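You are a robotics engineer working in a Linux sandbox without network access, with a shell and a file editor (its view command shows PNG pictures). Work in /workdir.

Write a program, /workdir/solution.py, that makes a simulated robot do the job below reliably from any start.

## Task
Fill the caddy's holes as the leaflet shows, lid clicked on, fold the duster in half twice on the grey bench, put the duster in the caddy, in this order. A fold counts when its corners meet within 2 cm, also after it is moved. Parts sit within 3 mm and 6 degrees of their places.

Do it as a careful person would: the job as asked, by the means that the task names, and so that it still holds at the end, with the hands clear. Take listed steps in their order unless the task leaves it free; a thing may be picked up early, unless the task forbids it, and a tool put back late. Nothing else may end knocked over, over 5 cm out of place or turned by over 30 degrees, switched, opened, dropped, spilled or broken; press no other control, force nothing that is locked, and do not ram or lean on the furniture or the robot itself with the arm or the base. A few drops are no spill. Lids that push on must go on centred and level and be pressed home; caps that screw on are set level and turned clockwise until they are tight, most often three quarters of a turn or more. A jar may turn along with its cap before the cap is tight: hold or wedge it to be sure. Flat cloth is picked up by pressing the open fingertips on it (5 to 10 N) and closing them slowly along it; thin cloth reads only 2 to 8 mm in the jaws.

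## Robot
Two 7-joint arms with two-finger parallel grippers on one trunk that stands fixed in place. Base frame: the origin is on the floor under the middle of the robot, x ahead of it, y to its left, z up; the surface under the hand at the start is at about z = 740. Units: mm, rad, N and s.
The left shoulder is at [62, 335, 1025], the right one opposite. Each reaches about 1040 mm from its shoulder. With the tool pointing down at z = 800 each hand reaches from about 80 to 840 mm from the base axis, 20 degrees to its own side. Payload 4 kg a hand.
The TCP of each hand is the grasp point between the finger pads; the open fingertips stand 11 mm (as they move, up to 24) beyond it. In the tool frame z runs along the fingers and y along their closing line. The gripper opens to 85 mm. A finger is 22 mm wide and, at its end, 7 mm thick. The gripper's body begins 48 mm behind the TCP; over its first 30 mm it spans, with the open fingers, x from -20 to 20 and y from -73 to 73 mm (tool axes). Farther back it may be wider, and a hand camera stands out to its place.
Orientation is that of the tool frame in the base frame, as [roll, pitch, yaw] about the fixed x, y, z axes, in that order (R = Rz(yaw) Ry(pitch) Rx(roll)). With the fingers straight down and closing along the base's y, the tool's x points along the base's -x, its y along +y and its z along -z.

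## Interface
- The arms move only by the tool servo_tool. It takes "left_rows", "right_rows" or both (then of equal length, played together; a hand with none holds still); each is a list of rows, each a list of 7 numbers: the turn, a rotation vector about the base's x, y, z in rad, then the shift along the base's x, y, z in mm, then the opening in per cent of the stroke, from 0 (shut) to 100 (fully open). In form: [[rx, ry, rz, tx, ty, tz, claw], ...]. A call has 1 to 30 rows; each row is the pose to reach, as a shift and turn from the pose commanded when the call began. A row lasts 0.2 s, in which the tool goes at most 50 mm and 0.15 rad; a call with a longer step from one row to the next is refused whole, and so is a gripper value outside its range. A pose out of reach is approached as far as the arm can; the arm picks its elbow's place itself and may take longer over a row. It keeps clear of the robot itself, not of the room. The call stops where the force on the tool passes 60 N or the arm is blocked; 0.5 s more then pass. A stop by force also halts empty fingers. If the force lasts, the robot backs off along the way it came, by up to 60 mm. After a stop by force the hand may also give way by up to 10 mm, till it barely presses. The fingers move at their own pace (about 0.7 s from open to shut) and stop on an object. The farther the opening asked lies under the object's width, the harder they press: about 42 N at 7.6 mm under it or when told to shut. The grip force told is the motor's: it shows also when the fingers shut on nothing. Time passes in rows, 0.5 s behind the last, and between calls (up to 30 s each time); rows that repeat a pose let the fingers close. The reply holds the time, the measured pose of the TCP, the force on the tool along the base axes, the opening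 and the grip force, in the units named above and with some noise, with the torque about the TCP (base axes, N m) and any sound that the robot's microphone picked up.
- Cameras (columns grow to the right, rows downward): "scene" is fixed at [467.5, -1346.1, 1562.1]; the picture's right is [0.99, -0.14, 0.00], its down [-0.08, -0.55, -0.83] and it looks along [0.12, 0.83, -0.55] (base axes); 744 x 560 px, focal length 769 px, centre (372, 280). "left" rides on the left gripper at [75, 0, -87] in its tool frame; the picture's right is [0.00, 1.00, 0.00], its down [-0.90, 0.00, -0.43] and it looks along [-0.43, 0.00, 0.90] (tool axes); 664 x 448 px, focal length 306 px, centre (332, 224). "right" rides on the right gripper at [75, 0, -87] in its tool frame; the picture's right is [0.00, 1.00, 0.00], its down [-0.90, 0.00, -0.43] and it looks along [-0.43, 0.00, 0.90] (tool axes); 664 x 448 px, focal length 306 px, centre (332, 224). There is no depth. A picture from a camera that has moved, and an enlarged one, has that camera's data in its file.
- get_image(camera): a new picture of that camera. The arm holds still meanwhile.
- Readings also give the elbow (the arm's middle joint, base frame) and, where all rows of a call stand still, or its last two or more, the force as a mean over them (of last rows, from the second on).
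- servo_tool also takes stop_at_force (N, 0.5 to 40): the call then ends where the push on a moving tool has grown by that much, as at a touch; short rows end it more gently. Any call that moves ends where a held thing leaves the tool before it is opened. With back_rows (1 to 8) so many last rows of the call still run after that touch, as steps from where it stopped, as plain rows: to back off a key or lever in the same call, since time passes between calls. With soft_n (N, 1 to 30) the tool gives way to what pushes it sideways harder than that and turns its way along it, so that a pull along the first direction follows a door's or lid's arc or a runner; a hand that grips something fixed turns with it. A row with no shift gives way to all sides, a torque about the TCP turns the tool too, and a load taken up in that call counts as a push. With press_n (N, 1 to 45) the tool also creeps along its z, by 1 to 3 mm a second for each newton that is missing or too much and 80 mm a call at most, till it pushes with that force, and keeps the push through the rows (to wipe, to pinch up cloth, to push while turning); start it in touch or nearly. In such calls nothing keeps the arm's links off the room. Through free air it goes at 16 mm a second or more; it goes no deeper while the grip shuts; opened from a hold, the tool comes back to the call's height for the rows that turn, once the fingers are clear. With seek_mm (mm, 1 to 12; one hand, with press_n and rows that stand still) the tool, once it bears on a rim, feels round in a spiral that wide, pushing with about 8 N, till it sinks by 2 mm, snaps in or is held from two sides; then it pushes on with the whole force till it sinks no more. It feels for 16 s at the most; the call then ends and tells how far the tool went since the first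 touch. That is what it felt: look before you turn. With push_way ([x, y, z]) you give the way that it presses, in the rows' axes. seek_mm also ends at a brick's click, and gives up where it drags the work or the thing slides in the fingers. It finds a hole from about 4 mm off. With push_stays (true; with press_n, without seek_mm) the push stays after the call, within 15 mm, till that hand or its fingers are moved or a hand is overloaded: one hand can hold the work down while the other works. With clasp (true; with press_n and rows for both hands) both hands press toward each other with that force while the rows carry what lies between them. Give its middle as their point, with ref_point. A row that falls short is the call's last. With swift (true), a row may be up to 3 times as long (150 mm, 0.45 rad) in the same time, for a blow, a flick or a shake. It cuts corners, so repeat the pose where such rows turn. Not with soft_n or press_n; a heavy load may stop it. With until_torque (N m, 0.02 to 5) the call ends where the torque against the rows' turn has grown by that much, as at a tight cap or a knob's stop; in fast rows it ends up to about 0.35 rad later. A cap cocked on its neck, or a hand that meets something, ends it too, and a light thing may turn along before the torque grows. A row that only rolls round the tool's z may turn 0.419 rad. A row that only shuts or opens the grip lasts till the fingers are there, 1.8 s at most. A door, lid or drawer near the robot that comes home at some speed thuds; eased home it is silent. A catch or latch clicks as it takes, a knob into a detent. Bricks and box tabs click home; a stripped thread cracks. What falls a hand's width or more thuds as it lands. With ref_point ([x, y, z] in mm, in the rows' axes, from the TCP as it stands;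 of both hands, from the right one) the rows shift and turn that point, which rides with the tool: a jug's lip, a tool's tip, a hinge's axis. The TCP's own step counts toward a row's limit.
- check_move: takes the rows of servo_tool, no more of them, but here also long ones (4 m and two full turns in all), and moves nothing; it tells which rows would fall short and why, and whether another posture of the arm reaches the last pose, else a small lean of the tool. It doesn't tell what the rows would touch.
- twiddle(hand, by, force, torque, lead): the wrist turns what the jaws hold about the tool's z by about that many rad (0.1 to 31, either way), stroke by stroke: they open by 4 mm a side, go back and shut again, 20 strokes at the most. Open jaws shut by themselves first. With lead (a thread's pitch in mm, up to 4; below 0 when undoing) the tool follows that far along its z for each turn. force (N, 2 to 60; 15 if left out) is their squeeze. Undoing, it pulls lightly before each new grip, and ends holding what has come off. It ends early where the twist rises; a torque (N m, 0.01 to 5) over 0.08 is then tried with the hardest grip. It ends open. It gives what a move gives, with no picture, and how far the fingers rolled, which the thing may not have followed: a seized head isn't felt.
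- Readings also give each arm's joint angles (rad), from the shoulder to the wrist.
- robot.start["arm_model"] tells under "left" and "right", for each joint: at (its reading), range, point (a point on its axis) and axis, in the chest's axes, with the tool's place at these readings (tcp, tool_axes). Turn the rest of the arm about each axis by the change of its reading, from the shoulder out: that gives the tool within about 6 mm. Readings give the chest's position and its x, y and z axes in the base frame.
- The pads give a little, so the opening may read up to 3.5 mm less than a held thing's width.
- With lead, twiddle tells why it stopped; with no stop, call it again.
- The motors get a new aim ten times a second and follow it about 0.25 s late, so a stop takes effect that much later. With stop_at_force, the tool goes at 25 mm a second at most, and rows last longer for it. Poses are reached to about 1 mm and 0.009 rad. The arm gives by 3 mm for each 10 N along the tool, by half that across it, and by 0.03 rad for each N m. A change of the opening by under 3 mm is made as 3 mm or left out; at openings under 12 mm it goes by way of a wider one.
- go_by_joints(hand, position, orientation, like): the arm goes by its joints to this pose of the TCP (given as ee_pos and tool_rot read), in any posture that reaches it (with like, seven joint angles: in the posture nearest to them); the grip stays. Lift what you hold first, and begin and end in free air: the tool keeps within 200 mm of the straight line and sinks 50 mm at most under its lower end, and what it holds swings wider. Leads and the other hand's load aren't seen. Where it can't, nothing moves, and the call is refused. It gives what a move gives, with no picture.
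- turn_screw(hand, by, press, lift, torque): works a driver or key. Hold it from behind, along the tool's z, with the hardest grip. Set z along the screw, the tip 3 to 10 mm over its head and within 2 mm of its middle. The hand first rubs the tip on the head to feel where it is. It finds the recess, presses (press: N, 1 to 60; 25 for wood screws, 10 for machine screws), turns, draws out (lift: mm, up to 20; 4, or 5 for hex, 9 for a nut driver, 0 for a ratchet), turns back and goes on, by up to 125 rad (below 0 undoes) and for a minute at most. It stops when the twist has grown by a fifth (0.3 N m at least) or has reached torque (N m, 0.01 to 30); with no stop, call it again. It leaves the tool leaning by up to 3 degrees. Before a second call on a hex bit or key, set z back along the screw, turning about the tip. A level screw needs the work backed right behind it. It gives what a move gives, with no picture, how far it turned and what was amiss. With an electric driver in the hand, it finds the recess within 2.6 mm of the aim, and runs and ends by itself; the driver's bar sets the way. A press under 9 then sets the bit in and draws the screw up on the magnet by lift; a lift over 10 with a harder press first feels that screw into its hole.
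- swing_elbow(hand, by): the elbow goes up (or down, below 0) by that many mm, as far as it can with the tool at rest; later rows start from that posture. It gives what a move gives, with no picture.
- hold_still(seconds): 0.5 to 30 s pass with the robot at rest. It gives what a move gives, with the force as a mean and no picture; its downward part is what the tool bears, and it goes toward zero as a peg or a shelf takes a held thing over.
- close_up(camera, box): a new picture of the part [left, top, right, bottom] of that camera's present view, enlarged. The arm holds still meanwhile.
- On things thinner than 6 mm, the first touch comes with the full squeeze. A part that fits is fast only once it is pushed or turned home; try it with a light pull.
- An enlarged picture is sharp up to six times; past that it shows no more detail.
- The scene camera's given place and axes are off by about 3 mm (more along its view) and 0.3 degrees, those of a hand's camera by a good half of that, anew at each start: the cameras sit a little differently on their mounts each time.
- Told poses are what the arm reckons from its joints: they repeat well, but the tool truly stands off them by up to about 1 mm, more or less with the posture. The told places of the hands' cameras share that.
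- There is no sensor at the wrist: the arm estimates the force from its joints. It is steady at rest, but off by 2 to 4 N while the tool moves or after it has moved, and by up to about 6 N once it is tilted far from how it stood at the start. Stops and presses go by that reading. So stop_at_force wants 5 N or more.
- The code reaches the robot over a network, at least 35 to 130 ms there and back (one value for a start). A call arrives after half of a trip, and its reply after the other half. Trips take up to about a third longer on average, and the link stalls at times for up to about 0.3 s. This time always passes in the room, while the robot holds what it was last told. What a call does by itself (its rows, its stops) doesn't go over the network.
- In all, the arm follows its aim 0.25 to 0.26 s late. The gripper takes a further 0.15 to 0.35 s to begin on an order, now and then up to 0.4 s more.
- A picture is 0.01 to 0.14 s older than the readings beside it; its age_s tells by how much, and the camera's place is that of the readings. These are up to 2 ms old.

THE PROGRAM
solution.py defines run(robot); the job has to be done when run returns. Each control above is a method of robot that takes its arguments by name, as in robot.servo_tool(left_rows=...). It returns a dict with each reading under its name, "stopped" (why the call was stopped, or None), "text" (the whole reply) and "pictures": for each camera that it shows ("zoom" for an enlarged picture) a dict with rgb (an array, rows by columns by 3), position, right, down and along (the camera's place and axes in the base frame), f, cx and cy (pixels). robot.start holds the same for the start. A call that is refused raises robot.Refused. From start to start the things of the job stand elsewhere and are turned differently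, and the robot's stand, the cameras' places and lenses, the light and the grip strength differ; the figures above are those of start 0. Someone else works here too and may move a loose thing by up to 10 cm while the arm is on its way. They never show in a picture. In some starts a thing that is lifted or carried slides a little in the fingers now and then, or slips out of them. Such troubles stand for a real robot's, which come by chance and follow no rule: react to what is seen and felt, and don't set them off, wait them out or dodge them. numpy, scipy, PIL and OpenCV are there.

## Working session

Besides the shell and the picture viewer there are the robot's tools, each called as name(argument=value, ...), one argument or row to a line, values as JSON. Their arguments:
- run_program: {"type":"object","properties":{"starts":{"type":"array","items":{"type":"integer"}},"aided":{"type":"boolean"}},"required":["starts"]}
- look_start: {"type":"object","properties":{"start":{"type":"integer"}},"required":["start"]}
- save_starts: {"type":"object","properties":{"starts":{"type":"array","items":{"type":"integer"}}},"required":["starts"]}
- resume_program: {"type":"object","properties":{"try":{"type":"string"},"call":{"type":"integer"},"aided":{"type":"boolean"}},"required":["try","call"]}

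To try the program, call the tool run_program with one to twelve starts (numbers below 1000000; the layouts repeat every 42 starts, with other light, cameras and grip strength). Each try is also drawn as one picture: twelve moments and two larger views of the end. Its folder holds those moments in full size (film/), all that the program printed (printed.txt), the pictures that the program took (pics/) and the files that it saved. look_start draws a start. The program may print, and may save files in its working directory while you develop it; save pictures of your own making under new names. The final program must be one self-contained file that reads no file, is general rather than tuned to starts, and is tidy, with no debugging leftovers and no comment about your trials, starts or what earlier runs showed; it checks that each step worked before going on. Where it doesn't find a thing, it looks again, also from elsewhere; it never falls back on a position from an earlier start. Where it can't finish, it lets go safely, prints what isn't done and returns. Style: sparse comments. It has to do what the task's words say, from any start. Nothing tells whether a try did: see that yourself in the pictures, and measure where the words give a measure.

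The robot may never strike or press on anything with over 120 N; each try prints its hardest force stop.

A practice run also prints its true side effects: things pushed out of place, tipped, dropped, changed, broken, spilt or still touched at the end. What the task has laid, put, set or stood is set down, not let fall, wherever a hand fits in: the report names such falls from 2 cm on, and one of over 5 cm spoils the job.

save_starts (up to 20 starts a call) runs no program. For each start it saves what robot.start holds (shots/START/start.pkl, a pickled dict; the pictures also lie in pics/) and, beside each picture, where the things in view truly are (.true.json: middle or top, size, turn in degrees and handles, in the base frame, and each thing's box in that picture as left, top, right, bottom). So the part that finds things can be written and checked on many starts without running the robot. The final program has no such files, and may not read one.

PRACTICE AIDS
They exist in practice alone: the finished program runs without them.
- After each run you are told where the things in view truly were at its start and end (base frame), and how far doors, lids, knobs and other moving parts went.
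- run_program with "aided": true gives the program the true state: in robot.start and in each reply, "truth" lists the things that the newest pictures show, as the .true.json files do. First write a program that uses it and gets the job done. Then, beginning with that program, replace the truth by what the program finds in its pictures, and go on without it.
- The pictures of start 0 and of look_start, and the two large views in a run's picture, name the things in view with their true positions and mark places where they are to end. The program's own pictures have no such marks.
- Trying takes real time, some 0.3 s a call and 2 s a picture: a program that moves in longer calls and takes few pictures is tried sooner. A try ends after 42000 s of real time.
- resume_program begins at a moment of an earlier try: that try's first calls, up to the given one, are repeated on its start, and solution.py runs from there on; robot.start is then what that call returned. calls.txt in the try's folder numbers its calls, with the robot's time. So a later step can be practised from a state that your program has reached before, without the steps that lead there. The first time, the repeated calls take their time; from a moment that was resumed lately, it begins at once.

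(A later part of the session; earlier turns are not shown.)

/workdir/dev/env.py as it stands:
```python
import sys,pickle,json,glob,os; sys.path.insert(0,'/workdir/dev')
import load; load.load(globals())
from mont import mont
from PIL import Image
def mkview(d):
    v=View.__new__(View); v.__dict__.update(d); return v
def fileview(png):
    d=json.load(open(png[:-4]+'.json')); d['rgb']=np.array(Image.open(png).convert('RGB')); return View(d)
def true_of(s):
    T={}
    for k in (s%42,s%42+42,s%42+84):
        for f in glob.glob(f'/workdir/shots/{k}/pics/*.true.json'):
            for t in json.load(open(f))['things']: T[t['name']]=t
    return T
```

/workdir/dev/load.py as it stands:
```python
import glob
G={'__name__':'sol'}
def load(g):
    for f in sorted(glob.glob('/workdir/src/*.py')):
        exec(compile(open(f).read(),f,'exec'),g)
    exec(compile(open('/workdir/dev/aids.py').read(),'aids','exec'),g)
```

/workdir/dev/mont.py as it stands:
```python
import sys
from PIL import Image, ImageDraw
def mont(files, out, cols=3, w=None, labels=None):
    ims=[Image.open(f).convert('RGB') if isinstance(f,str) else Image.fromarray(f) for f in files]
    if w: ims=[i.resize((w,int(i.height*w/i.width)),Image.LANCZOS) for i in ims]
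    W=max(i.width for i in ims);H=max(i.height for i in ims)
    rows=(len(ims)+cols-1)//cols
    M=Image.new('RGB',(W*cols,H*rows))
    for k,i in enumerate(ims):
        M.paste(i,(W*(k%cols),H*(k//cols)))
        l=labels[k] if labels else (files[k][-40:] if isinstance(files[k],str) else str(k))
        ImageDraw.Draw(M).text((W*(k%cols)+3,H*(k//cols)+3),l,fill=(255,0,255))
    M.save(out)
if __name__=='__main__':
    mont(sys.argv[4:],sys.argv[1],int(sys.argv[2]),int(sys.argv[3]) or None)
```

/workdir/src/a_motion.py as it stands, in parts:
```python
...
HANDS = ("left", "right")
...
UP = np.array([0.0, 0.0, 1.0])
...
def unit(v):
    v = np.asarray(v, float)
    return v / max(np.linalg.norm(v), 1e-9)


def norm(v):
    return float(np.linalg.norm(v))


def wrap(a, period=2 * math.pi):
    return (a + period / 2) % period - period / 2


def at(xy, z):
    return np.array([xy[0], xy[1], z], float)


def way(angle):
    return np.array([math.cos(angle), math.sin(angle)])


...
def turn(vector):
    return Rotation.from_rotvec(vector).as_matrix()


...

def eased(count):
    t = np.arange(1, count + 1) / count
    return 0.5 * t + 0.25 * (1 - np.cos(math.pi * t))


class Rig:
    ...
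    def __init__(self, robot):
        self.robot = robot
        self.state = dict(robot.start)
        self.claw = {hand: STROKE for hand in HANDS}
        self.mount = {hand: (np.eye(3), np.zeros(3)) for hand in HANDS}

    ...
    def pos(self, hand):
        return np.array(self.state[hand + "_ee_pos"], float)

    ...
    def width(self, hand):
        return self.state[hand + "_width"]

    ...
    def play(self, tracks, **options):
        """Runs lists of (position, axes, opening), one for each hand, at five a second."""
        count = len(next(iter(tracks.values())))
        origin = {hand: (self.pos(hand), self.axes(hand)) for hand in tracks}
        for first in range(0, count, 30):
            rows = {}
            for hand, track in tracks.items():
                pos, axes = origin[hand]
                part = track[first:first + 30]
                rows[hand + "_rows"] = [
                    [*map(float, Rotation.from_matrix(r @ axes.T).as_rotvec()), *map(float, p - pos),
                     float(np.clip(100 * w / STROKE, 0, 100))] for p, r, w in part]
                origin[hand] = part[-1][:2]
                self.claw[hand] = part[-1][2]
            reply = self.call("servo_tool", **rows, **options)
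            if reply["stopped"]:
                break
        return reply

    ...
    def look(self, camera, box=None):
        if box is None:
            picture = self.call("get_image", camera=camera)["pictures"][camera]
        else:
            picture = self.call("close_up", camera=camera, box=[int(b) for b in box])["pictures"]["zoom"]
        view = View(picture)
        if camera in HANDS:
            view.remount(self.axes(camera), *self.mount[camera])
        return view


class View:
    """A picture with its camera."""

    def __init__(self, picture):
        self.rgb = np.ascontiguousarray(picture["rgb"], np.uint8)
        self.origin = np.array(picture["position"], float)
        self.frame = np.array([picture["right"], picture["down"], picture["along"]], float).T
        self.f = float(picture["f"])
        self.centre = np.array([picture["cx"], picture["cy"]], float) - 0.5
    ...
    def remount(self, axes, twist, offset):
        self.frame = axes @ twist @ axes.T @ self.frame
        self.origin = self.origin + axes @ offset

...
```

View /workdir/tmp/m.png

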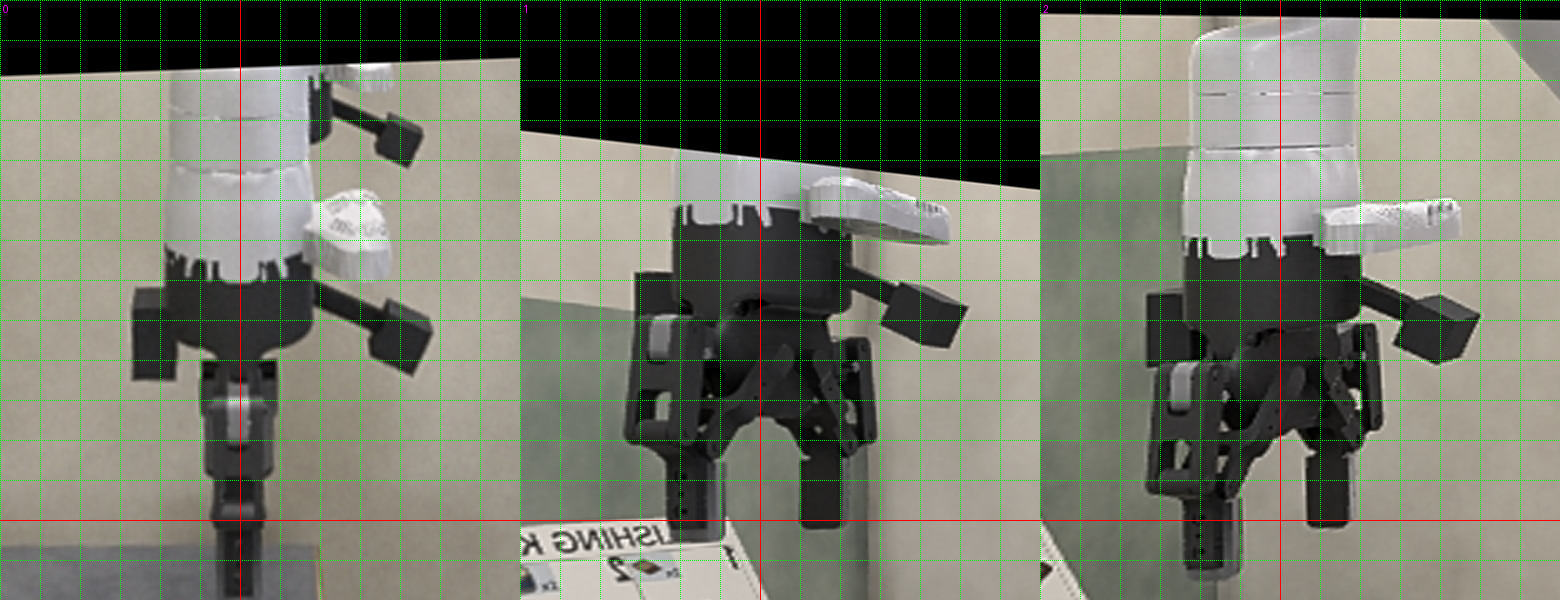

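```bash
cd /workdir && python3 - <<'E'
s=open('src/a_motion.py').read()
i=s.index('class View:')
s=s[:i].rstrip()+'\n'
s=s.replace('''        view = View(picture)
        if camera in HANDS:
            view.remount(self.axes(camera), *self.mount[camera])
        return view
''','''        return self.view_of(camera, picture)

    def view_of(self, camera, picture):
        view = View(picture, self.cast.get(camera))
        if camera in HANDS:
            view.ride(self.pos(camera), self.axes(camera), self.width(camera), self.mount[camera])
        return view
''').replace("self.mount = {hand: (np.eye(3), np.zeros(3)) for hand in HANDS}","self.mount = {hand: np.zeros(3) for hand in HANDS}\n        self.cast = {}")
s=s.replace('UP = np','BENCH_Z = 740.0\nUP = np')
s=s.replace('''def eased(''','''def fingertip(width):
    """How far the fingertips stand beyond the TCP at this opening."""
    return math.sqrt(57.15 ** 2 - (width / 2 - 4.9) ** 2) - 32.4


def eased(''')
open('src/a_motion.py','w').write(s)
E
cat > src/b_vision.py <<'E'
class View:
    """A picture with its camera. Its tones are log red/green, blue/green and brightness against the bench."""

    def __init__(self, picture, cast=None):
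        self.rgb = np.ascontiguousarray(picture["rgb"], np.uint8)
        self.origin = np.array(picture["position"], float)
        self.frame = np.array([picture["right"], picture["down"], picture["along"]], float).T
        self.f = float(picture["f"])
        self.centre = np.array([picture["cx"], picture["cy"]], float) - 0.5
        self.size = np.array(self.rgb.shape[1::-1])
        self.open = np.ones(self.rgb.shape[:2], np.float32)
        self.log = np.log(self.rgb.astype(np.float32) + 8)
        self.tensors = {}
        self.balance(cast)

    def balance(self, cast, bench=None):
        red, green, blue = cv2.split(cv2.GaussianBlur(self.log, (0, 0), 0.8))
        tones = np.dstack([red - green, blue - green, green])
        low, high = bench or ((400, -600), (800, 500))
        pixels = np.dstack(np.meshgrid(np.arange(0, self.size[0], 6), np.arange(0, self.size[1], 6)))
        ground = self.on_level(pixels, BENCH_Z)[..., :2]
        some = tones[::6, ::6]
        grey = np.all(np.abs(some[..., :2] - (0 if cast is None else cast)) < (0.14 if cast is None else 0.06), -1)
        grey &= some[..., 2] > 4.2
        chosen = grey & np.all((ground > low) & (ground < high), -1)
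        if chosen.sum() < 100:
            chosen = grey if grey.sum() >= 100 else np.ones_like(grey)
        usual = np.median(some[chosen], 0)
        self.cast = usual[:2] if cast is None else cast
        self.tones = tones - np.float32([*self.cast, usual[2]])

    def ride(self, pos, axes, width, offset):
        """Corrects the place of a hand's camera and blanks out its own fingers."""
        self.origin = self.origin + axes @ offset
        half, tip = width / 2, fingertip(width)
        boxes = [((-12, 12), (half - 1, half + 10), (tip - 40, tip + 1)),
                 ((-12, 12), (half, half + 16), (tip - 45, tip - 6)),
                 ((-19, 19), (half + 2, half + 36), (tip - 62, tip - 37)),
                 ((-20, 20), (0, 75), (-70, -47))]
        for box, side in itertools.product(boxes, (1, -1)):
            corners = np.array(list(itertools.product(*box))) * [1, side, 1]
            pixels = np.clip(self.project(pos + corners @ axes.T), -5000, 5000)
            cv2.fillConvexPoly(self.open, cv2.convexHull(pixels.astype(np.int32)), 0.0)

    def project(self, points):
        local = (np.asarray(points) - self.origin) @ self.frame
        return self.f * local[..., :2] / np.maximum(local[..., 2:], 1e-3) + self.centre

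    def rays(self, pixels):
        flat = (np.asarray(pixels, float) - self.centre) / self.f
        return np.concatenate([flat, np.ones_like(flat[..., :1])], -1) @ self.frame.T

    def on_level(self, pixels, z):
        rays = self.rays(pixels)
        return self.origin + rays * (z - self.origin[2]) / np.minimum(rays[..., 2:], -1e-3)

    def scale(self, point):
        """Pixels to a millimetre at this point."""
        return self.f / max((np.asarray(point) - self.origin) @ self.frame[:, 2], 30.0)

    def shows(self, points):
        return sample(self.open, self.project(points)) > 0.9

    def tensor(self, blur):
        step = max(0, round(2 * math.log2(max(blur, 0.1) / 0.8)))
        if step not in self.tensors:
            blur = 0.8 * 2 ** (step / 2)
            fine = max(0.7, blur / 2)
            smooth = cv2.GaussianBlur(self.log, (0, 0), fine)
            gx, gy = (cv2.Sobel(smooth, cv2.CV_32F, i, 1 - i, scale=0.125) for i in (1, 0))
            products = np.dstack([(a * b).mean(2) for a, b in ((gx, gx), (gx, gy), (gy, gy))])
            self.tensors[step] = cv2.GaussianBlur(products, (0, 0), blur) * 9 * math.hypot(fine, 0.8) * blur
        return self.tensors[step]


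def sample(image, pixels):
    flat = np.clip(np.reshape(pixels, (-1, 2)), -9, 9999).astype(np.float32)
    padded = np.resize(flat, (-(-len(flat) // 500), 500, 2))
    values = cv2.remap(image, padded, None, cv2.INTER_LINEAR).reshape(-1, *image.shape[2:])
    return values[:len(flat)].reshape(np.shape(pixels)[:-1] + image.shape[2:])


TONES = {
    "red": ((0.55, -0.35, -1.5), (1.0, 0.05, 0.0)),
    "white": ((-0.04, -0.07, 0.3), (0.05, 0.04, 1.5)),
    "pale": ((-0.03, -0.14, 0.1), (0.06, 0.03, 1.5)),
    "cream": ((-0.02, -0.25, 0.25), (0.1, -0.04, 1.5)),
    "blue": ((-1.2, 0.15, -1.5), (-0.1, 0.9, 0.1)),
    "bristle": ((0.05, -0.2, -0.8), (0.16, -0.07, 0.0)),
    "handle": ((0.22, -0.4, -1.5), (0.5, -0.13, -0.15)),
    "steel": ((-0.03, -0.13, -0.4), (0.06, 0.04, 1.5)),
    "tray": ((0.08, -0.33, -0.3), (0.19, -0.19, 0.7)),
    "block": ((0.14, -0.26, -0.7), (0.42, -0.03, 0.1)),
    "bench": ((-0.04, -0.03, -0.5), (0.02, 0.08, 0.25)),
}


def likeness(tones, low, high):
    outside = np.maximum(np.maximum(low - tones, tones - high), 0) / np.float32([0.04, 0.04, 0.15])
    return np.exp(-0.5 * (outside ** 2).sum(-1))


class Shape:
    """The edges and coloured spots of a thing, in a frame at the middle of its foot."""

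    def __init__(self, profile=()):
        self.profile = np.array(profile, float)
        self.edges = np.zeros((0, 4, 3))
        self.spots = np.zeros((0, 4, 3))

    def edge(self, points, tangents, face, other_face):
        rows = np.stack(np.broadcast_arrays(points, tangents, face, other_face), 1)
        self.edges = np.concatenate([self.edges, rows])
        return self

    def line(self, a, b, count, face=UP, other_face=UP):
        a, b = np.array(a, float), np.array(b, float)
        return self.edge(a + np.outer((np.arange(count) + 0.5) / count, b - a), unit(b - a), face, other_face)

    def frame(self, middle, half, z, count):
        corners = [at(np.add(middle, np.multiply(half, s)), z) for s in ((1, 1), (-1, 1), (-1, -1), (1, -1))]
        for k in range(4):
            self.line(corners[k - 1], corners[k], count)
        return self

    def ring(self, radius, z, count, end=0, middle=(0, 0)):
        """A circle on the side of a round thing, or at its upper (1) or lower (-1) end."""
        out = np.array([at(way(a), 0) for a in (np.arange(count) + 0.5) * 2 * math.pi / count])
        return self.edge(at(middle, z) + radius * out, np.cross(UP, out), out, end * UP if end else out)

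    def spot(self, tone, points, facing=UP):
        rows = np.stack(np.broadcast_arrays(np.atleast_2d(points), unit(facing), *TONES[tone]), 1)
        self.spots = np.concatenate([self.spots, rows])
        return self

    def facing(self, view, origins, axes):
        """The camera's place in the thing's frame; a round thing is spun to face it."""
        eye = np.einsum("nij,ni->nj", axes, view.origin - origins)
        if not len(self.profile):
            return eye, axes
        spun = axes @ turn(np.outer(np.arctan2(eye[:, 1], eye[:, 0]), UP))
        return np.stack([np.hypot(eye[:, 0], eye[:, 1]), 0 * eye[:, 0], eye[:, 2]], 1), spun

    def covered(self, points, eye):
        """Whether the top of a round thing hides these points."""
        if not len(self.profile):
            return np.zeros(points.shape[:2], bool)
        radius, top = self.profile[-1]
        sight = eye[:, None] - points
        share = (top - points[..., 2]) / np.maximum(sight[..., 2], 1e-3)
        crossing = points[..., :2] + share[..., None] * sight[..., :2]
        return (points[..., 2] < top - 12) & ((crossing ** 2).sum(-1) < (radius - 0.3) ** 2)

    def outline(self, view, origins, axes, every=1):
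        eye, axes = self.facing(view, origins, axes)
        points, tangents, face, other_face = self.edges[::every].transpose(1, 0, 2)
        seen = np.maximum(eye @ face.T - (points * face).sum(1), eye @ other_face.T - (points * other_face).sum(1)) > 0
        points, tangents = (np.broadcast_to(a, (len(eye),) + a.shape) for a in (points, tangents))
        if len(self.profile) and self.profile[-1, 1] > 20:
            z = np.repeat(np.arange(4, self.profile[-1, 1] - 2, 6 * every), 2)
            radius = np.interp(z, self.profile[:, 1], self.profile[:, 0])
            angle = np.arccos(np.minimum(radius / np.maximum(eye[:, :1], 1e-3), 1)) * np.resize([1, -1], len(z))
            sides = np.stack(np.broadcast_arrays(radius * np.cos(angle), radius * np.sin(angle), z), -1)
            points = np.concatenate([points, sides], 1)
            tangents = np.concatenate([tangents, np.broadcast_to(UP, sides.shape)], 1)
            seen = np.concatenate([seen, eye[:, :1] > radius + 0.1 * np.abs(eye[:, 2:])], 1)
        back = axes.transpose(0, 2, 1)
        return origins[:, None] + points @ back, tangents @ back, seen & ~self.covered(points, eye)

    def edge_votes(self, view, origins, axes, blur, every=1):
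        points, tangents, seen = self.outline(view, origins, axes, every)
        pixels = view.project(points)
        dx, dy = np.moveaxis(view.project(points + tangents) - pixels, -1, 0)
        xx, xy, yy = np.moveaxis(sample(view.tensor(blur * view.scale(origins.mean(0))), pixels), -1, 0)
        crosswise = np.maximum(xx * dy * dy - 2 * xy * dx * dy + yy * dx * dx, 0) / (dx * dx + dy * dy + 1e-9)
        strength = np.maximum(np.sqrt(crosswise) - np.sqrt(np.maximum(xx + yy - crosswise, 0)), 0)
        weight = seen * sample(view.open, pixels)
        return (weight * strength / (strength + 0.15)).mean(1), weight.mean(1)

    def tone_votes(self, view, origins, axes):
        eye, axes = self.facing(view, origins, axes)
        points, facing, low, high = self.spots.transpose(1, 0, 2)
        seen = eye @ facing.T - (points * facing).sum(1) > 0.2 * np.linalg.norm(eye, axis=1, keepdims=True)
        points = np.broadcast_to(points, (len(eye),) + points.shape)
        pixels = view.project(origins[:, None] + points @ axes.transpose(0, 2, 1))
        weight = (seen & ~self.covered(points, eye)) * sample(view.open, pixels)
        return (weight * likeness(sample(view.tones, pixels), low, high)).mean(1), weight.mean(1)

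    def tone_score(self, views, origins, axes):
        votes, weight = np.sum([self.tone_votes(view, origins, axes) for view in views], 0)
        return votes / np.maximum(weight, 0.25)

    def score(self, views, origins, axes, blur, every=1):
        votes, weight = np.sum([self.edge_votes(view, origins, axes, blur, every) for view in views], 0)
        return votes / np.maximum(weight, 0.2) * (0.2 + 0.8 * self.tone_score(views, origins, axes))


def standing(z=BENCH_Z, rest=np.eye(3), pivot=(0, 0, 0)):
    """Makes rows of x, y and yaw into poses of a thing that rests with its pivot at this height."""
    def poses(rows):
        axes = turn(np.outer(rows[:, 2], UP)) @ rest
        return np.c_[rows[:, :2], np.full(len(rows), z)] - axes @ np.asarray(pivot, float), axes
    return poses


def lattice(*ranges):
    return np.stack(np.meshgrid(*ranges, indexing="ij"), -1).reshape(-1, len(ranges)).astype(float)


def refine(shape, views, poses, row, units, coarse, fine=0.5):
    """Climbs to the best pose near row, in steps and with a blur that shrink from coarse to fine."""
    moves = lattice(*[np.array([0, -1, 1]) * u if u else [0] for u in units])
    row, step, best = np.array(row, float), float(coarse), 0.0
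    for _ in range(60):
        scores = shape.score(views, *poses(row + step * moves), max(step, fine))
        index = int(np.argmax(scores))
        row, best = row + step * moves[index], float(scores[index])
        if index == 0:
            step /= 2
            if step < fine / 10:
                break
    return row, best


def search(shape, views, poses, rows, units, coarse, fine=0.5, tries=3):
    """The best pose among and between these rows, and its score."""
    def in_chunks(function, some):
        return np.concatenate([function(*poses(c)) for c in np.array_split(some, len(some) // 4000 + 1)])

    tones = in_chunks(lambda *pose: shape.tone_score(views, *pose), rows)
    rows = rows[tones >= 0.7 * tones.max() - 0.05] if tones.max() > 0.15 else rows[:1]
    if len(rows) > 1500:
        rows = rows[np.argsort(-in_chunks(lambda *pose: shape.score(views, *pose, coarse, 4), rows))[:1500]]
    scores = in_chunks(lambda *pose: shape.score(views, *pose, coarse), rows)
    found = []
    while len(rows) and len(found) < tries:
        row = rows[np.argmax(scores)]
        found.append(refine(shape, views, poses, row, units, coarse, fine))
        apart = np.linalg.norm(rows[:, :2] - row[:2], axis=1) > 4 * coarse
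        rows, scores = rows[apart], scores[apart]
    return max(found, key=lambda pair: pair[1])


FRONT = (1, 0, 0)
BENCH_HALF = np.array([350.0, 610.0])
BLOCK_TOP, CADDY_FLOOR, TRAY_TOP = BENCH_Z + 22, BENCH_Z + 6, BENCH_Z + 34
TRAY_MIDDLE = np.array([0.0, 42.0])
HOLES = {"can": np.array([-74.0, -113.0]), "stick": np.array([-8.0, -113.0]),
         "bar": np.array([43.0, -113.0]), "brush": np.array([90.0, -113.0])}


def bar_shape():
    shape = Shape().spot("red", [(x, y, 62) for x in (-7, 7) for y in (-7, 7)])
    for k in range(4):
        out, side = at(way(k * math.pi / 2), 0), at(way((k + 1) * math.pi / 2), 0)
        shape.line(11.7 * out - 10 * side + 61.7 * UP, 11.7 * out + 10 * side + 61.7 * UP, 5, out, UP)
        shape.line(11.7 * out - 10 * side + 0.3 * UP, 11.7 * out + 10 * side + 0.3 * UP, 4, out, -UP)
        shape.line(11.7 * (out + side), 11.7 * (out + side) + 62 * UP, 7, out, side)
        shape.spot("red", [12 * out + z * UP for z in (8, 30, 52)], out)
    return shape


def block_shape(holes=tuple(HOLES)):
    shape = Shape().spot("block", [(x, y, 22) for x in (-106, -36, 18, 68, 106) for y in (-145, -95)])
    shape.line((-113, -155, 22), (113, -155, 22), 16)
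    for x in (-113, 113):
        shape.line((x, -155, 22), (x, -78, 22), 7)
    for name, radius, count in (("can", 27, 28), ("stick", 14, 20), ("brush", 9, 20)):
        if name in holes:
            shape.ring(radius, 22, count, 1, HOLES[name])
    return shape.frame(HOLES["bar"], (13, 13), 22, 6) if "bar" in holes else shape


def caddy_shape():
    shape = block_shape().frame(TRAY_MIDDLE, (113, 113), 34, 12).frame(TRAY_MIDDLE, (105, 105), 34, 8)
    return shape.spot("tray", [(x, 42 + y, 6) for x in (-75, 0, 75) for y in (-75, 0, 75)])


def leaflet_point(x, rise):
    return np.array([x, -96 + 134 * rise, 265 * rise])


def leaflet_shape():
    shape, face = Shape(), unit([0, -265, 134])
    corners = [leaflet_point(*c) for c in ((-210, 0), (210, 0), (210, 1), (-210, 1))]
    for k in range(4):
        shape.line(corners[k - 1], corners[k], 14, face, face)
    return shape.spot("white", [leaflet_point(x, r) for x in (-195, -100, 0, 100, 195) for r in (0.05, 0.45, 0.93)], face)


def bench_shape():
    x, y = BENCH_HALF
    shape = Shape().line((-x, -y, 0), (-x, y, 0), 50).line((-x, y, 0), (x / 2, y, 0), 25)
    shape.line((-x, -y, 0), (x / 2, -y, 0), 25)
    return shape.spot("bench", [(u, v, 0) for u in (15 - x, 120 - x, 0) for v in np.linspace(15 - y, y - 15, 7)])


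SHAPES = {
    "can": Shape([(26, 0), (26, 33), (25.2, 34), (25.2, 42)]).ring(25, 42, 40, 1).ring(26, 0.5, 16, -1)
    .spot("cream", [(-8, 0, 38), (10, 0, 38), (0, 14, 38), (0, -14, 38)])
    .spot("blue", [(26, 0, 15), (26, 0, 28), (22.5, 13, 22), (22.5, -13, 22)], FRONT),
    "lid": Shape([(27, 0), (26.5, 11)]).ring(26, 10.3, 40, 1).ring(27, 1, 40, -1)
    .spot("steel", [(0, 0, 11), (18, 0, 11), (-18, 0, 11), (0, 18, 11), (0, -18, 11)]),
    "stick": Shape([(13, 0), (13, 56)]).ring(12.6, 55.5, 28, 1).ring(12.8, 0.5, 16, -1)
    .spot("white", [(6, 0, 56), (-6, 6, 56), (-6, -6, 56)]).spot("pale", [(13, 0, z) for z in (18, 32, 46)], FRONT),
    "bar": bar_shape(),
    "brush": Shape([(8, 0), (8, 18), (10, 32), (10, 48), (7.5, 53), (7.5, 60), (10.6, 83)]).ring(10.6, 83, 28, 1)
    .spot("bristle", [(5, 0, 83), (-4, 4, 83), (-4, -4, 83)]).spot("handle", [(9, 0, z) for z in (22, 32, 42)], FRONT),
}
PARTS = tuple(SHAPES)


def pad_shape(width):
    """The outline of the finger pads in the tool frame, as the hand's own camera sees it."""
    shape, tip = Shape(), fingertip(width)
    for y in (width / 2, -width / 2):
        out = math.copysign(1, y)
        shape.line((11, y + 1.5 * out, tip), (11, y + 6 * out, tip), 8, FRONT, FRONT)
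        shape.line((-11, y, tip - 30), (-11, y, tip - 6), 12, FRONT, FRONT)
        shape.line((-7, y, tip), (7, y, tip), 12, FRONT, FRONT)
    return shape


def mount_offset(views, pos, axes, width):
    """Where a hand's camera truly sits against its told place, from the sight of its fingers."""
    shape, shift = pad_shape(width), np.zeros(3)
    for step, reach in ((0.8, 6), (0.3, 4), (0.1, 4)):
        shifts = shift + step * lattice(*[np.arange(-reach, reach + 1)] * 3)
        pose = pos - shifts @ axes.T, np.broadcast_to(axes, (len(shifts), 3, 3))
        shift = shifts[np.argmax(sum(shape.edge_votes(view, *pose, max(0.6 * step, 0.25))[0] for view in views))]
    return shift
E
cat >> dev/env.py <<'E'
def mkview(d,cast=None):
    return View(dict(rgb=d['rgb'],position=d['origin'],right=d['frame'][:,0],down=d['frame'][:,1],along=d['frame'][:,2],f=d['f'],cx=d['centre'][0]+.5,cy=d['centre'][1]+.5),cast)
def draw(im,v,shape,origins,axes,col=(0,255,0),k=1):
    p,t,seen=shape.outline(v,origins,axes)
    for q in v.project(p[0][seen[0]]):
        if abs(q).max()<5000: cv2.circle(im,tuple(np.round(((q+.5)*k-.5)*16).astype(int).tolist()),16,col,-1,cv2.LINE_AA,4)
    return im
E
python3 - <<'E'
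import sys; sys.path.insert(0,'dev')
from env import *
np.set_printoptions(precision=2,suppress=True)
O={h:[] for h in HANDS}
for s in range(45):
    d=pickle.load(open(f'shots/{s}/start.pkl','rb'))
    for h in HANDS:
        R=Rotation.from_euler('xyz',d[h+'_tool_rot']).as_matrix(); v=View(d['pictures'][h]); p=np.array(d[h+'_ee_pos'])
        O[h].append(np.r_[mount_offset([v],p,R,d[h+'_width']),R.T@(v.origin-p)])
for h in HANDS: o=np.array(O[h]); print(h,o.mean(0),o.std(0),o[[3,5,12,30],:3].tolist())
ims=[]
for s in (3,5,12,30):
    for l in pickle.load(open(f'runs/007_start{s}/log.pkl','rb'))[1]:
        if l[1]=='right' and not l[0].endswith('side') and s in(3,30):
            v=mkview(l[2]); o=mount_offset([v],l[3],l[4],l[5]); print(s,l[0],o,l[4].T@(v.origin-l[3]))
            if l[0]=='fingers': ims.append(draw(v.rgb.copy(),v,pad_shape(l[5]),(l[3]-l[4]@o)[None],l[4][None]))
mont(ims,'tmp/m.png',2)
E
```

```text
left [  0.63  -0.07   1.75  75.05   0.01 -87.93] [1.52 1.08 1.94 0.18 0.16 0.19] [[0.09999999999999998, 0.3, 2.4000000000000004], [0.3, -1.0, 2.5000000000000004], [1.9000000000000001, 0.3, 1.4000000000000001], [-1.2000000000000002, 0.9, 4.9]]
right [  1.1   -0.07   0.75  74.97   0.13 -87.32] [1.28 1.08 1.68 0.19 0.17 0.17] [[0.9, -0.3, 3.1], [0.6, 1.0, -0.6], [0.4, -1.0, 0.9], [1.9000000000000001, 1.7000000000000002, 0.9]]
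3 s1 [ 1.2 -0.1  3.1] [ 74.86   0.29 -87.5 ]
3 fingers [0.1 0.  2.1] [ 74.9    0.29 -87.59]
3 caddy [1. 0. 3.] [ 75.26   0.19 -87.33]
3 caddy [1.  0.2 2.9] [ 75.02   0.04 -87.43]
3 w60 [1.3 0.1 2.9] [ 75.19   0.03 -87.18]
3 w40 [1.6 0.2 2.7] [ 75.23  -0.06 -87.18]
3 w20 [0.4 0.3 5. ] [ 75.23  -0.06 -87.18]
3 w0 [ 5.4  1.5 -3.1] [ 75.19   0.03 -87.18]
30 s1 [ 1.8  0.8 -0.2] [ 75.12   0.63 -87.08]
30 fingers [ 0.6  0.8 -1. ] [ 75.21   0.63 -87.04]
30 blue polish can [2.1 0.7 0.9] [ 74.79   0.34 -87.3 ]
30 blue polish can z [ 3.2  0.7 -0.3] [ 74.88   0.39 -87.6 ]
30 white lime stick [2.2 0.9 0.5] [ 74.84   0.35 -87.15]
30 white lime stick z [ 3.5  0.7 -0.7] [ 74.71   0.41 -87.05]
30 dabbing brush [2.2 1.3 0.5] [ 74.84  -0.04 -87.6 ]
30 dabbing brush z [ 3.1  1.3 -0.4] [ 74.84  -0.04 -87.4 ]
30 caddy [1.7 1.3 0.3] [ 75.21   0.37 -87.45]
30 caddy [2.2 1.4 0. ] [ 74.65   0.18 -87.3 ]
30 w60 [2.2 1.3 0.3] [ 74.65   0.18 -87.4 ]
30 w40 [2.5 1.2 0.5] [ 74.65   0.18 -87.4 ]
30 w20 [1.3 1.2 2.8] [ 74.65   0.18 -87.4 ]
30 w0 [ 5.4  0.9 -4. ] [ 74.65   0.18 -87.4 ]
```

View /workdir/tmp/m.png

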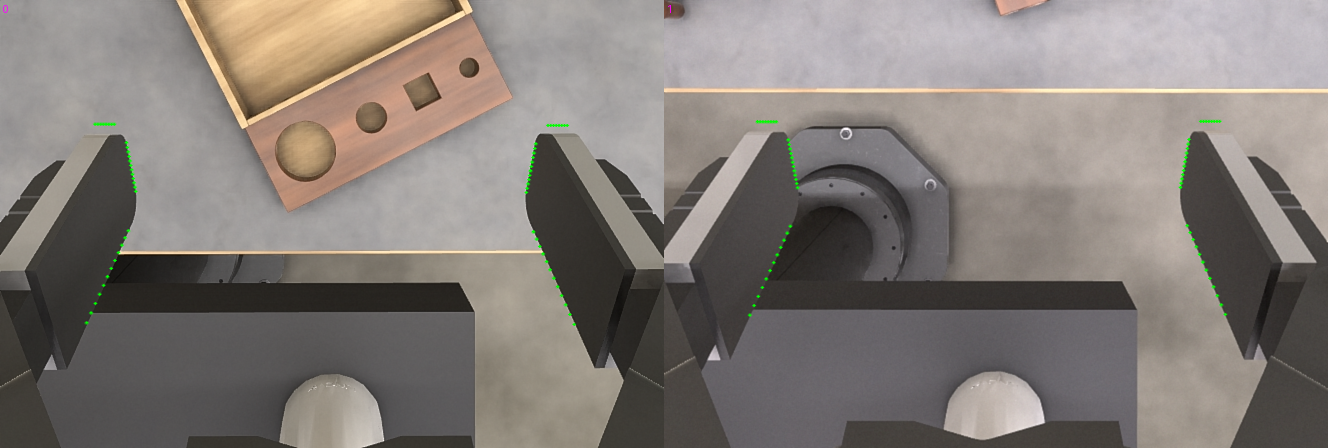

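```bash
cd /workdir && python3 - <<'E'
s=open('src/b_vision.py').read()
i=s.index('def pad_shape')
s=s[:i]+'''def pad_shape(width,q=(10,-2.7,7,11,-11)):
    """The outline of the finger pads in the tool frame, as the hand's own camera sees it."""
    shape, tip = Shape(), fingertip(width)
    for y in (width / 2, -width / 2):
        out = math.copysign(1, y)
        shape.line((q[0], y + 1.5 * out, tip + q[1]), (q[0], y + 6 * out, tip + q[1]), 12, FRONT, FRONT)
        shape.line((q[3], y + q[2] * out, tip - 14), (q[3], y + q[2] * out, tip - 6), 8, FRONT, FRONT)
        shape.line((q[4], y, tip - 30), (q[4], y, tip - 7), 12, FRONT, FRONT)
        shape.line((-5, y, tip), (5, y, tip), 12, FRONT, FRONT)
    return shape


def mount_offset(views, width, q=(10,-2.7,7,11,-11)):
    """Where a hand's camera truly sits against its told place, from the sight of its fingers."""
    shape, shift = pad_shape(width,q), np.zeros(3)
    for step, reach in ((1.0, 6), (0.3, 4), (0.08, 4)):
        shifts = shift + step * lattice(*[np.arange(-reach, reach + 1)] * 3)
        votes = 0
        for view in views:
            axes = view.frame @ CAMERA_AXES.T
            origins = view.origin - (CAMERA_AT + shifts) @ axes.T
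            votes += shape.edge_votes(view, origins, np.broadcast_to(axes, (len(shifts), 3, 3)), max(0.6 * step, 0.25))[0]
        shift = shifts[np.argmax(votes)]
    return shift
'''
open('src/b_vision.py','w').write(s)
s=open('src/a_motion.py').read()
s=s.replace('BENCH_Z =','''CAMERA_AT = np.array([75.0, 0.0, -87.3])
CAMERA_AXES = np.array([[0.0, 1.0, 0.0], [-0.9022, 0.0, -0.4313], [-0.4313, 0.0, 0.9022]]).T
BENCH_Z =''')
open('src/a_motion.py','w').write(s)
E
python3 - <<'E'
import sys; sys.path.insert(0,'dev')
from env import *
np.set_printoptions(precision=2,suppress=True)
O={h:[] for h in HANDS}
for s in range(45):
    d=pickle.load(open(f'shots/{s}/start.pkl','rb'))
    for h in HANDS:
        O[h].append(mount_offset([View(d['pictures'][h])],85.2))
for h in HANDS: o=np.array(O[h]); print(h,o.mean(0),o.std(0),o[[3,5,12,30],:3].round(1).tolist())
ims=[]
for s in (3,5,12,30):
    for h in HANDS:
        L=[l for l in pickle.load(open(f'runs/007_start{s}/log.pkl','rb'))[1] if l[1]==h and l[5]>80 and (l[2]['f']==306 or l[0]=='fingers')]
        o=np.array([mount_offset([mkview(l[2])],85.2) for l in L]); print(s,h,len(L),o.mean(0),o.std(0),'zoom',o[1])
        v=mkview(L[1][2]); ax=v.frame@CAMERA_AXES.T
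        ims.append(draw(cv2.resize(v.rgb,None,fx=3,fy=3,interpolation=cv2.INTER_CUBIC),v,pad_shape(85.2),(v.origin-ax@(CAMERA_AT+o[1]))[None],ax[None],k=3)[350:1100,:450])
mont(ims[:4],'tmp/m.png',4)
E
```

```text
left [ 0.08 -0.13 -0.73] [1.38 1.1  1.85] [[-1.0, 0.6, 0.3], [-0.3, -1.1, 0.3], [1.1, 0.1, -0.9], [-1.8, 0.6, 2.6]]
right [ 0.44  0.06 -1.26] [1.27 1.04 1.7 ] [[0.4, 0.2, 0.8], [0.5, 1.2, -2.6], [-0.3, -0.9, -0.6], [0.8, 1.6, -0.4]]
3 left 7 [-0.39  0.26 -0.3 ] [0.17 0.07 0.18] zoom [-0.38  0.38 -0.24]
3 right 4 [0.3  0.26 0.92] [0.08 0.04 0.1 ] zoom [0.22 0.22 0.94]
5 left 3 [-0.33 -1.1   0.06] [0.05 0.03 0.04] zoom [-0.3  -1.08  0.12]
5 right 8 [ 0.36  1.21 -2.48] [0.15 0.07 0.21] zoom [ 0.3   1.22 -2.32]
12 left 4 [ 0.9   0.15 -0.8 ] [0.13 0.04 0.42] zoom [ 0.92  0.08 -0.64]
12 right 7 [-0.31 -0.78 -0.59] [0.09 0.04 0.07] zoom [-0.38 -0.78 -0.56]
30 left 4 [-1.72  0.64  2.59] [0.14 0.03 0.15] zoom [-1.86  0.62  2.68]
30 right 7 [ 1.31  1.52 -1.1 ] [0.12 0.07 0.15] zoom [ 1.3   1.56 -1.18]
```

View /workdir/tmp/m.png

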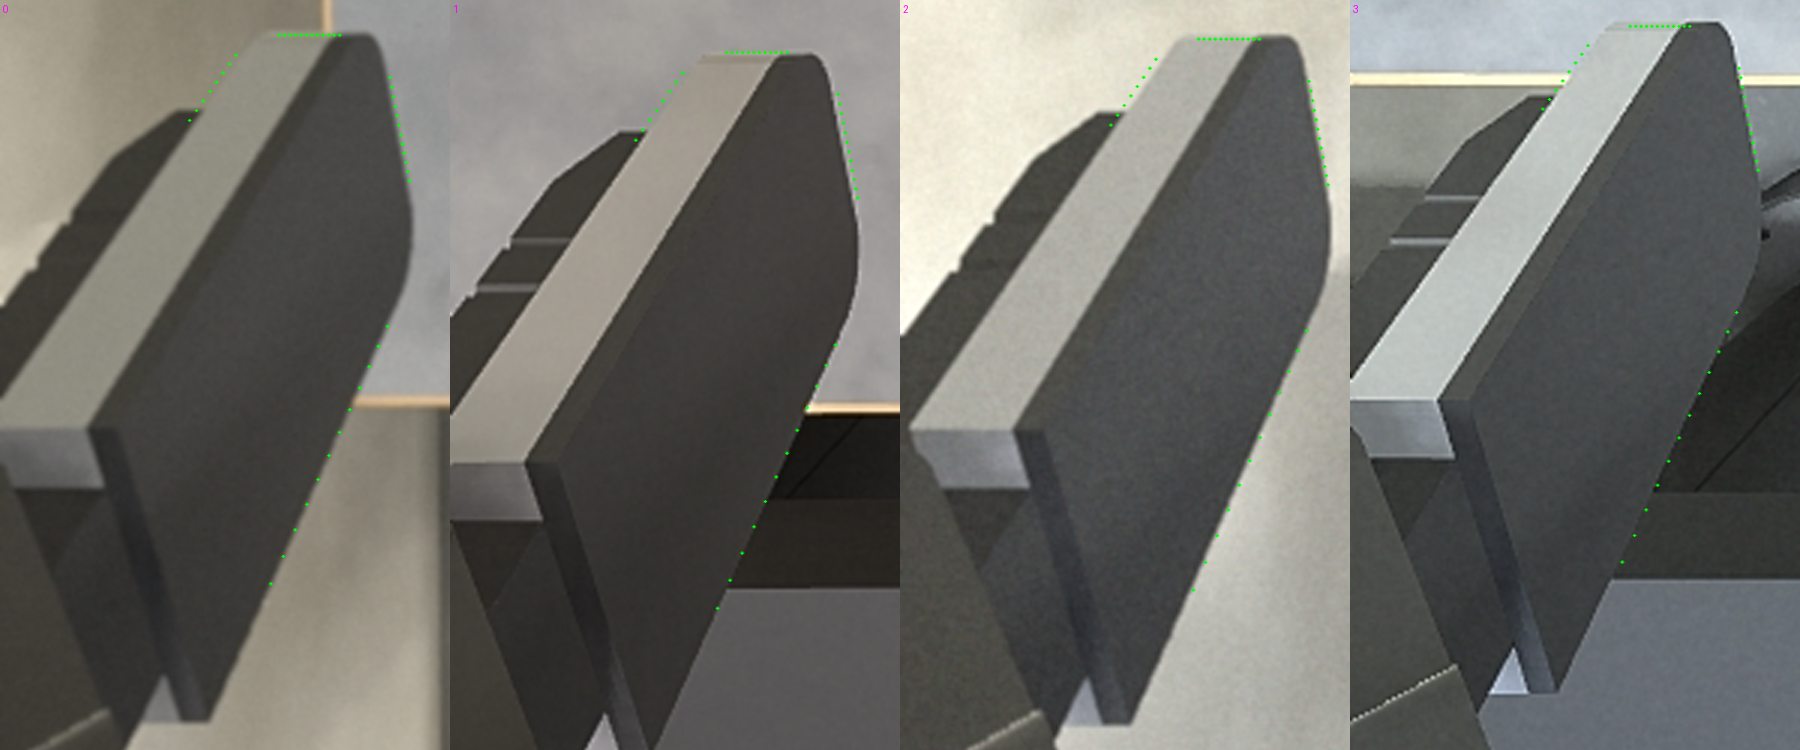

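```bash
cd /workdir && python3 - <<'E'
s=open('src/b_vision.py').read()
s=s.replace("def pad_shape(width,q=(10,-2.7,7,11,-11)):","def pad_shape(width):").replace("def mount_offset(views, width, q=(10,-2.7,7,11,-11)):","def mount_offset(views, width):").replace("pad_shape(width,q)","pad_shape(width)")
s=s.replace("q[0]","10").replace("+ q[1]","- 2.7").replace("q[2]","6.3").replace("q[3]","11").replace("q[4]","-11")
s=s.replace("        shift = shifts[np.argmax(votes)]\n    return shift\n","        shift = shifts[np.argmax(votes)]\n    return shift - PAD_BIAS\n").replace("FRONT = (1","PAD_BIAS = np.array([0.0, 0.0, 0.0])\nFRONT = (1")
open('src/b_vision.py','w').write(s)
E
cat > dev/t_close.py <<'E'
import sys,time; sys.path.insert(0,'dev')
from env import *
np.set_printoptions(precision=2,suppress=True)
N={'blue polish can':'can','can lid':'lid','white lime stick':'stick','red rouge bar':'bar','dabbing brush':'brush'}
ims=[]
for s in (3,5,12,30):
    T,log=pickle.load(open(f'runs/007_start{s}/log.pkl','rb'))
    off={h:mount_offset([mkview(l[2]) for l in log[:4] if l[1]==h],85.2) for h in HANDS}
    cast={l[1]:mkview(l[2]).cast for l in log if l[0]=='s1'}
    for l in log:
        v=mkview(l[2],cast[l[1]]); v.ride(l[3],l[4],l[5],off[l[1]])
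        if l[0].endswith(' z'):
            n=l[0][:-2]; t=T[n]; c=np.array(t['centre'][:2]); sh=SHAPES[N[n]]; bar=N[n]=='bar'
            t0=time.time()
            rows=lattice(c[0]+np.arange(-9,10,3)+1,c[1]+np.arange(-9,10,3)+1,np.arange(0,1.57,.2) if bar else [0])
            row,sc=search(sh,[v],standing(),rows,(1,1,.07*bar),1.6,0.35,1)
            print(s,l[1],N[n],(l[4].T@at(row[:2]-c,0))[:2],'%.2f'%sc,'%.1f'%math.degrees(wrap(row[2]-math.radians(t['yaw']),math.pi/2)) if bar else '','%.1fs'%(time.time()-t0))
            if s in(3,30): ims.append(draw(v.rgb.copy(),v,sh,*standing()(row[None]))[60:400,170:500])
        if l[0]=='caddy':
            t=T['wooden caddy']; c=np.array(t['centre'][:2])
            def poses(r): o,a=standing()(r); o[:,2]+=r[:,3]; return o,a
            row,sc=refine(block_shape(),[v],poses,[*c,math.radians(t['yaw']),0],(1,1,.008,1),2,.35)
            print(s,'block',l[3][2],(l[4].T@at(row[:2]-c,0))[:2],'dz %.2f'%row[3],'%.2f'%sc,'%.1f'%(math.degrees(row[2])-t['yaw']))
mont(ims,'tmp/m.png',5,400)
E
python3 dev/t_close.py
```

```text
3 left can [-0.45 -0.12] 0.49  0.1s
3 left lid [-0.17 -0.61] 0.63  0.1s
3 left stick [-0.91 -0.19] 0.56  0.1s
3 left bar [-0.45 -0.45] 0.55 1.0 0.1s
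3 left brush [ 0.8  -0.75] 0.27  0.1s
3 block 929.9 [ 0.35 -1.09] dz -0.19 0.70 0.0
3 block 829.7 [ 0.04 -1.03] dz 0.06 0.70 -0.0
5 right can [-0.11  0.62] 0.49  0.1s
5 right lid [-0.55  0.15] 0.74  0.1s
5 right stick [-0.29  1.37] 0.58  0.1s
5 left bar [-1.22  0.3 ] 0.53 1.1 0.1s
5 right brush [ 0.31 -0.09] 0.23  0.1s
5 block 952.7 [-0.36  1.71] dz 2.56 0.69 0.3
5 block 950.7 [-0.41  1.49] dz 2.25 0.69 0.3
12 right can [-1.45 -0.57] 0.49  0.1s
12 left lid [-1.71  0.06] 0.62  0.1s
12 right stick [-1.6   0.56] 0.56  0.1s
12 left bar [-0.99 -0.51] 0.55 0.1 0.1s
12 right brush [-0.33 -0.13] 0.28  0.1s
12 block 930.4 [-0.59  0.08] dz 0.25 0.70 -0.3
12 block 830.7 [-0.41  0.18] dz 0.94 0.66 -0.3
30 right can [-0.15  0.26] 0.55  0.1s
30 left lid [-0.29  0.6 ] 0.65  0.1s
30 right stick [-2.57  1.17] 0.58  0.1s
30 left bar [0.14 0.76] 0.58 0.6 0.1s
30 right brush [1.2  1.63] 0.30  0.1s
30 block 944.0 [1.34 1.03] dz 0.19 0.66 0.0
30 block 939.3 [1.25 0.95] dz 0.12 0.67 0.0
```

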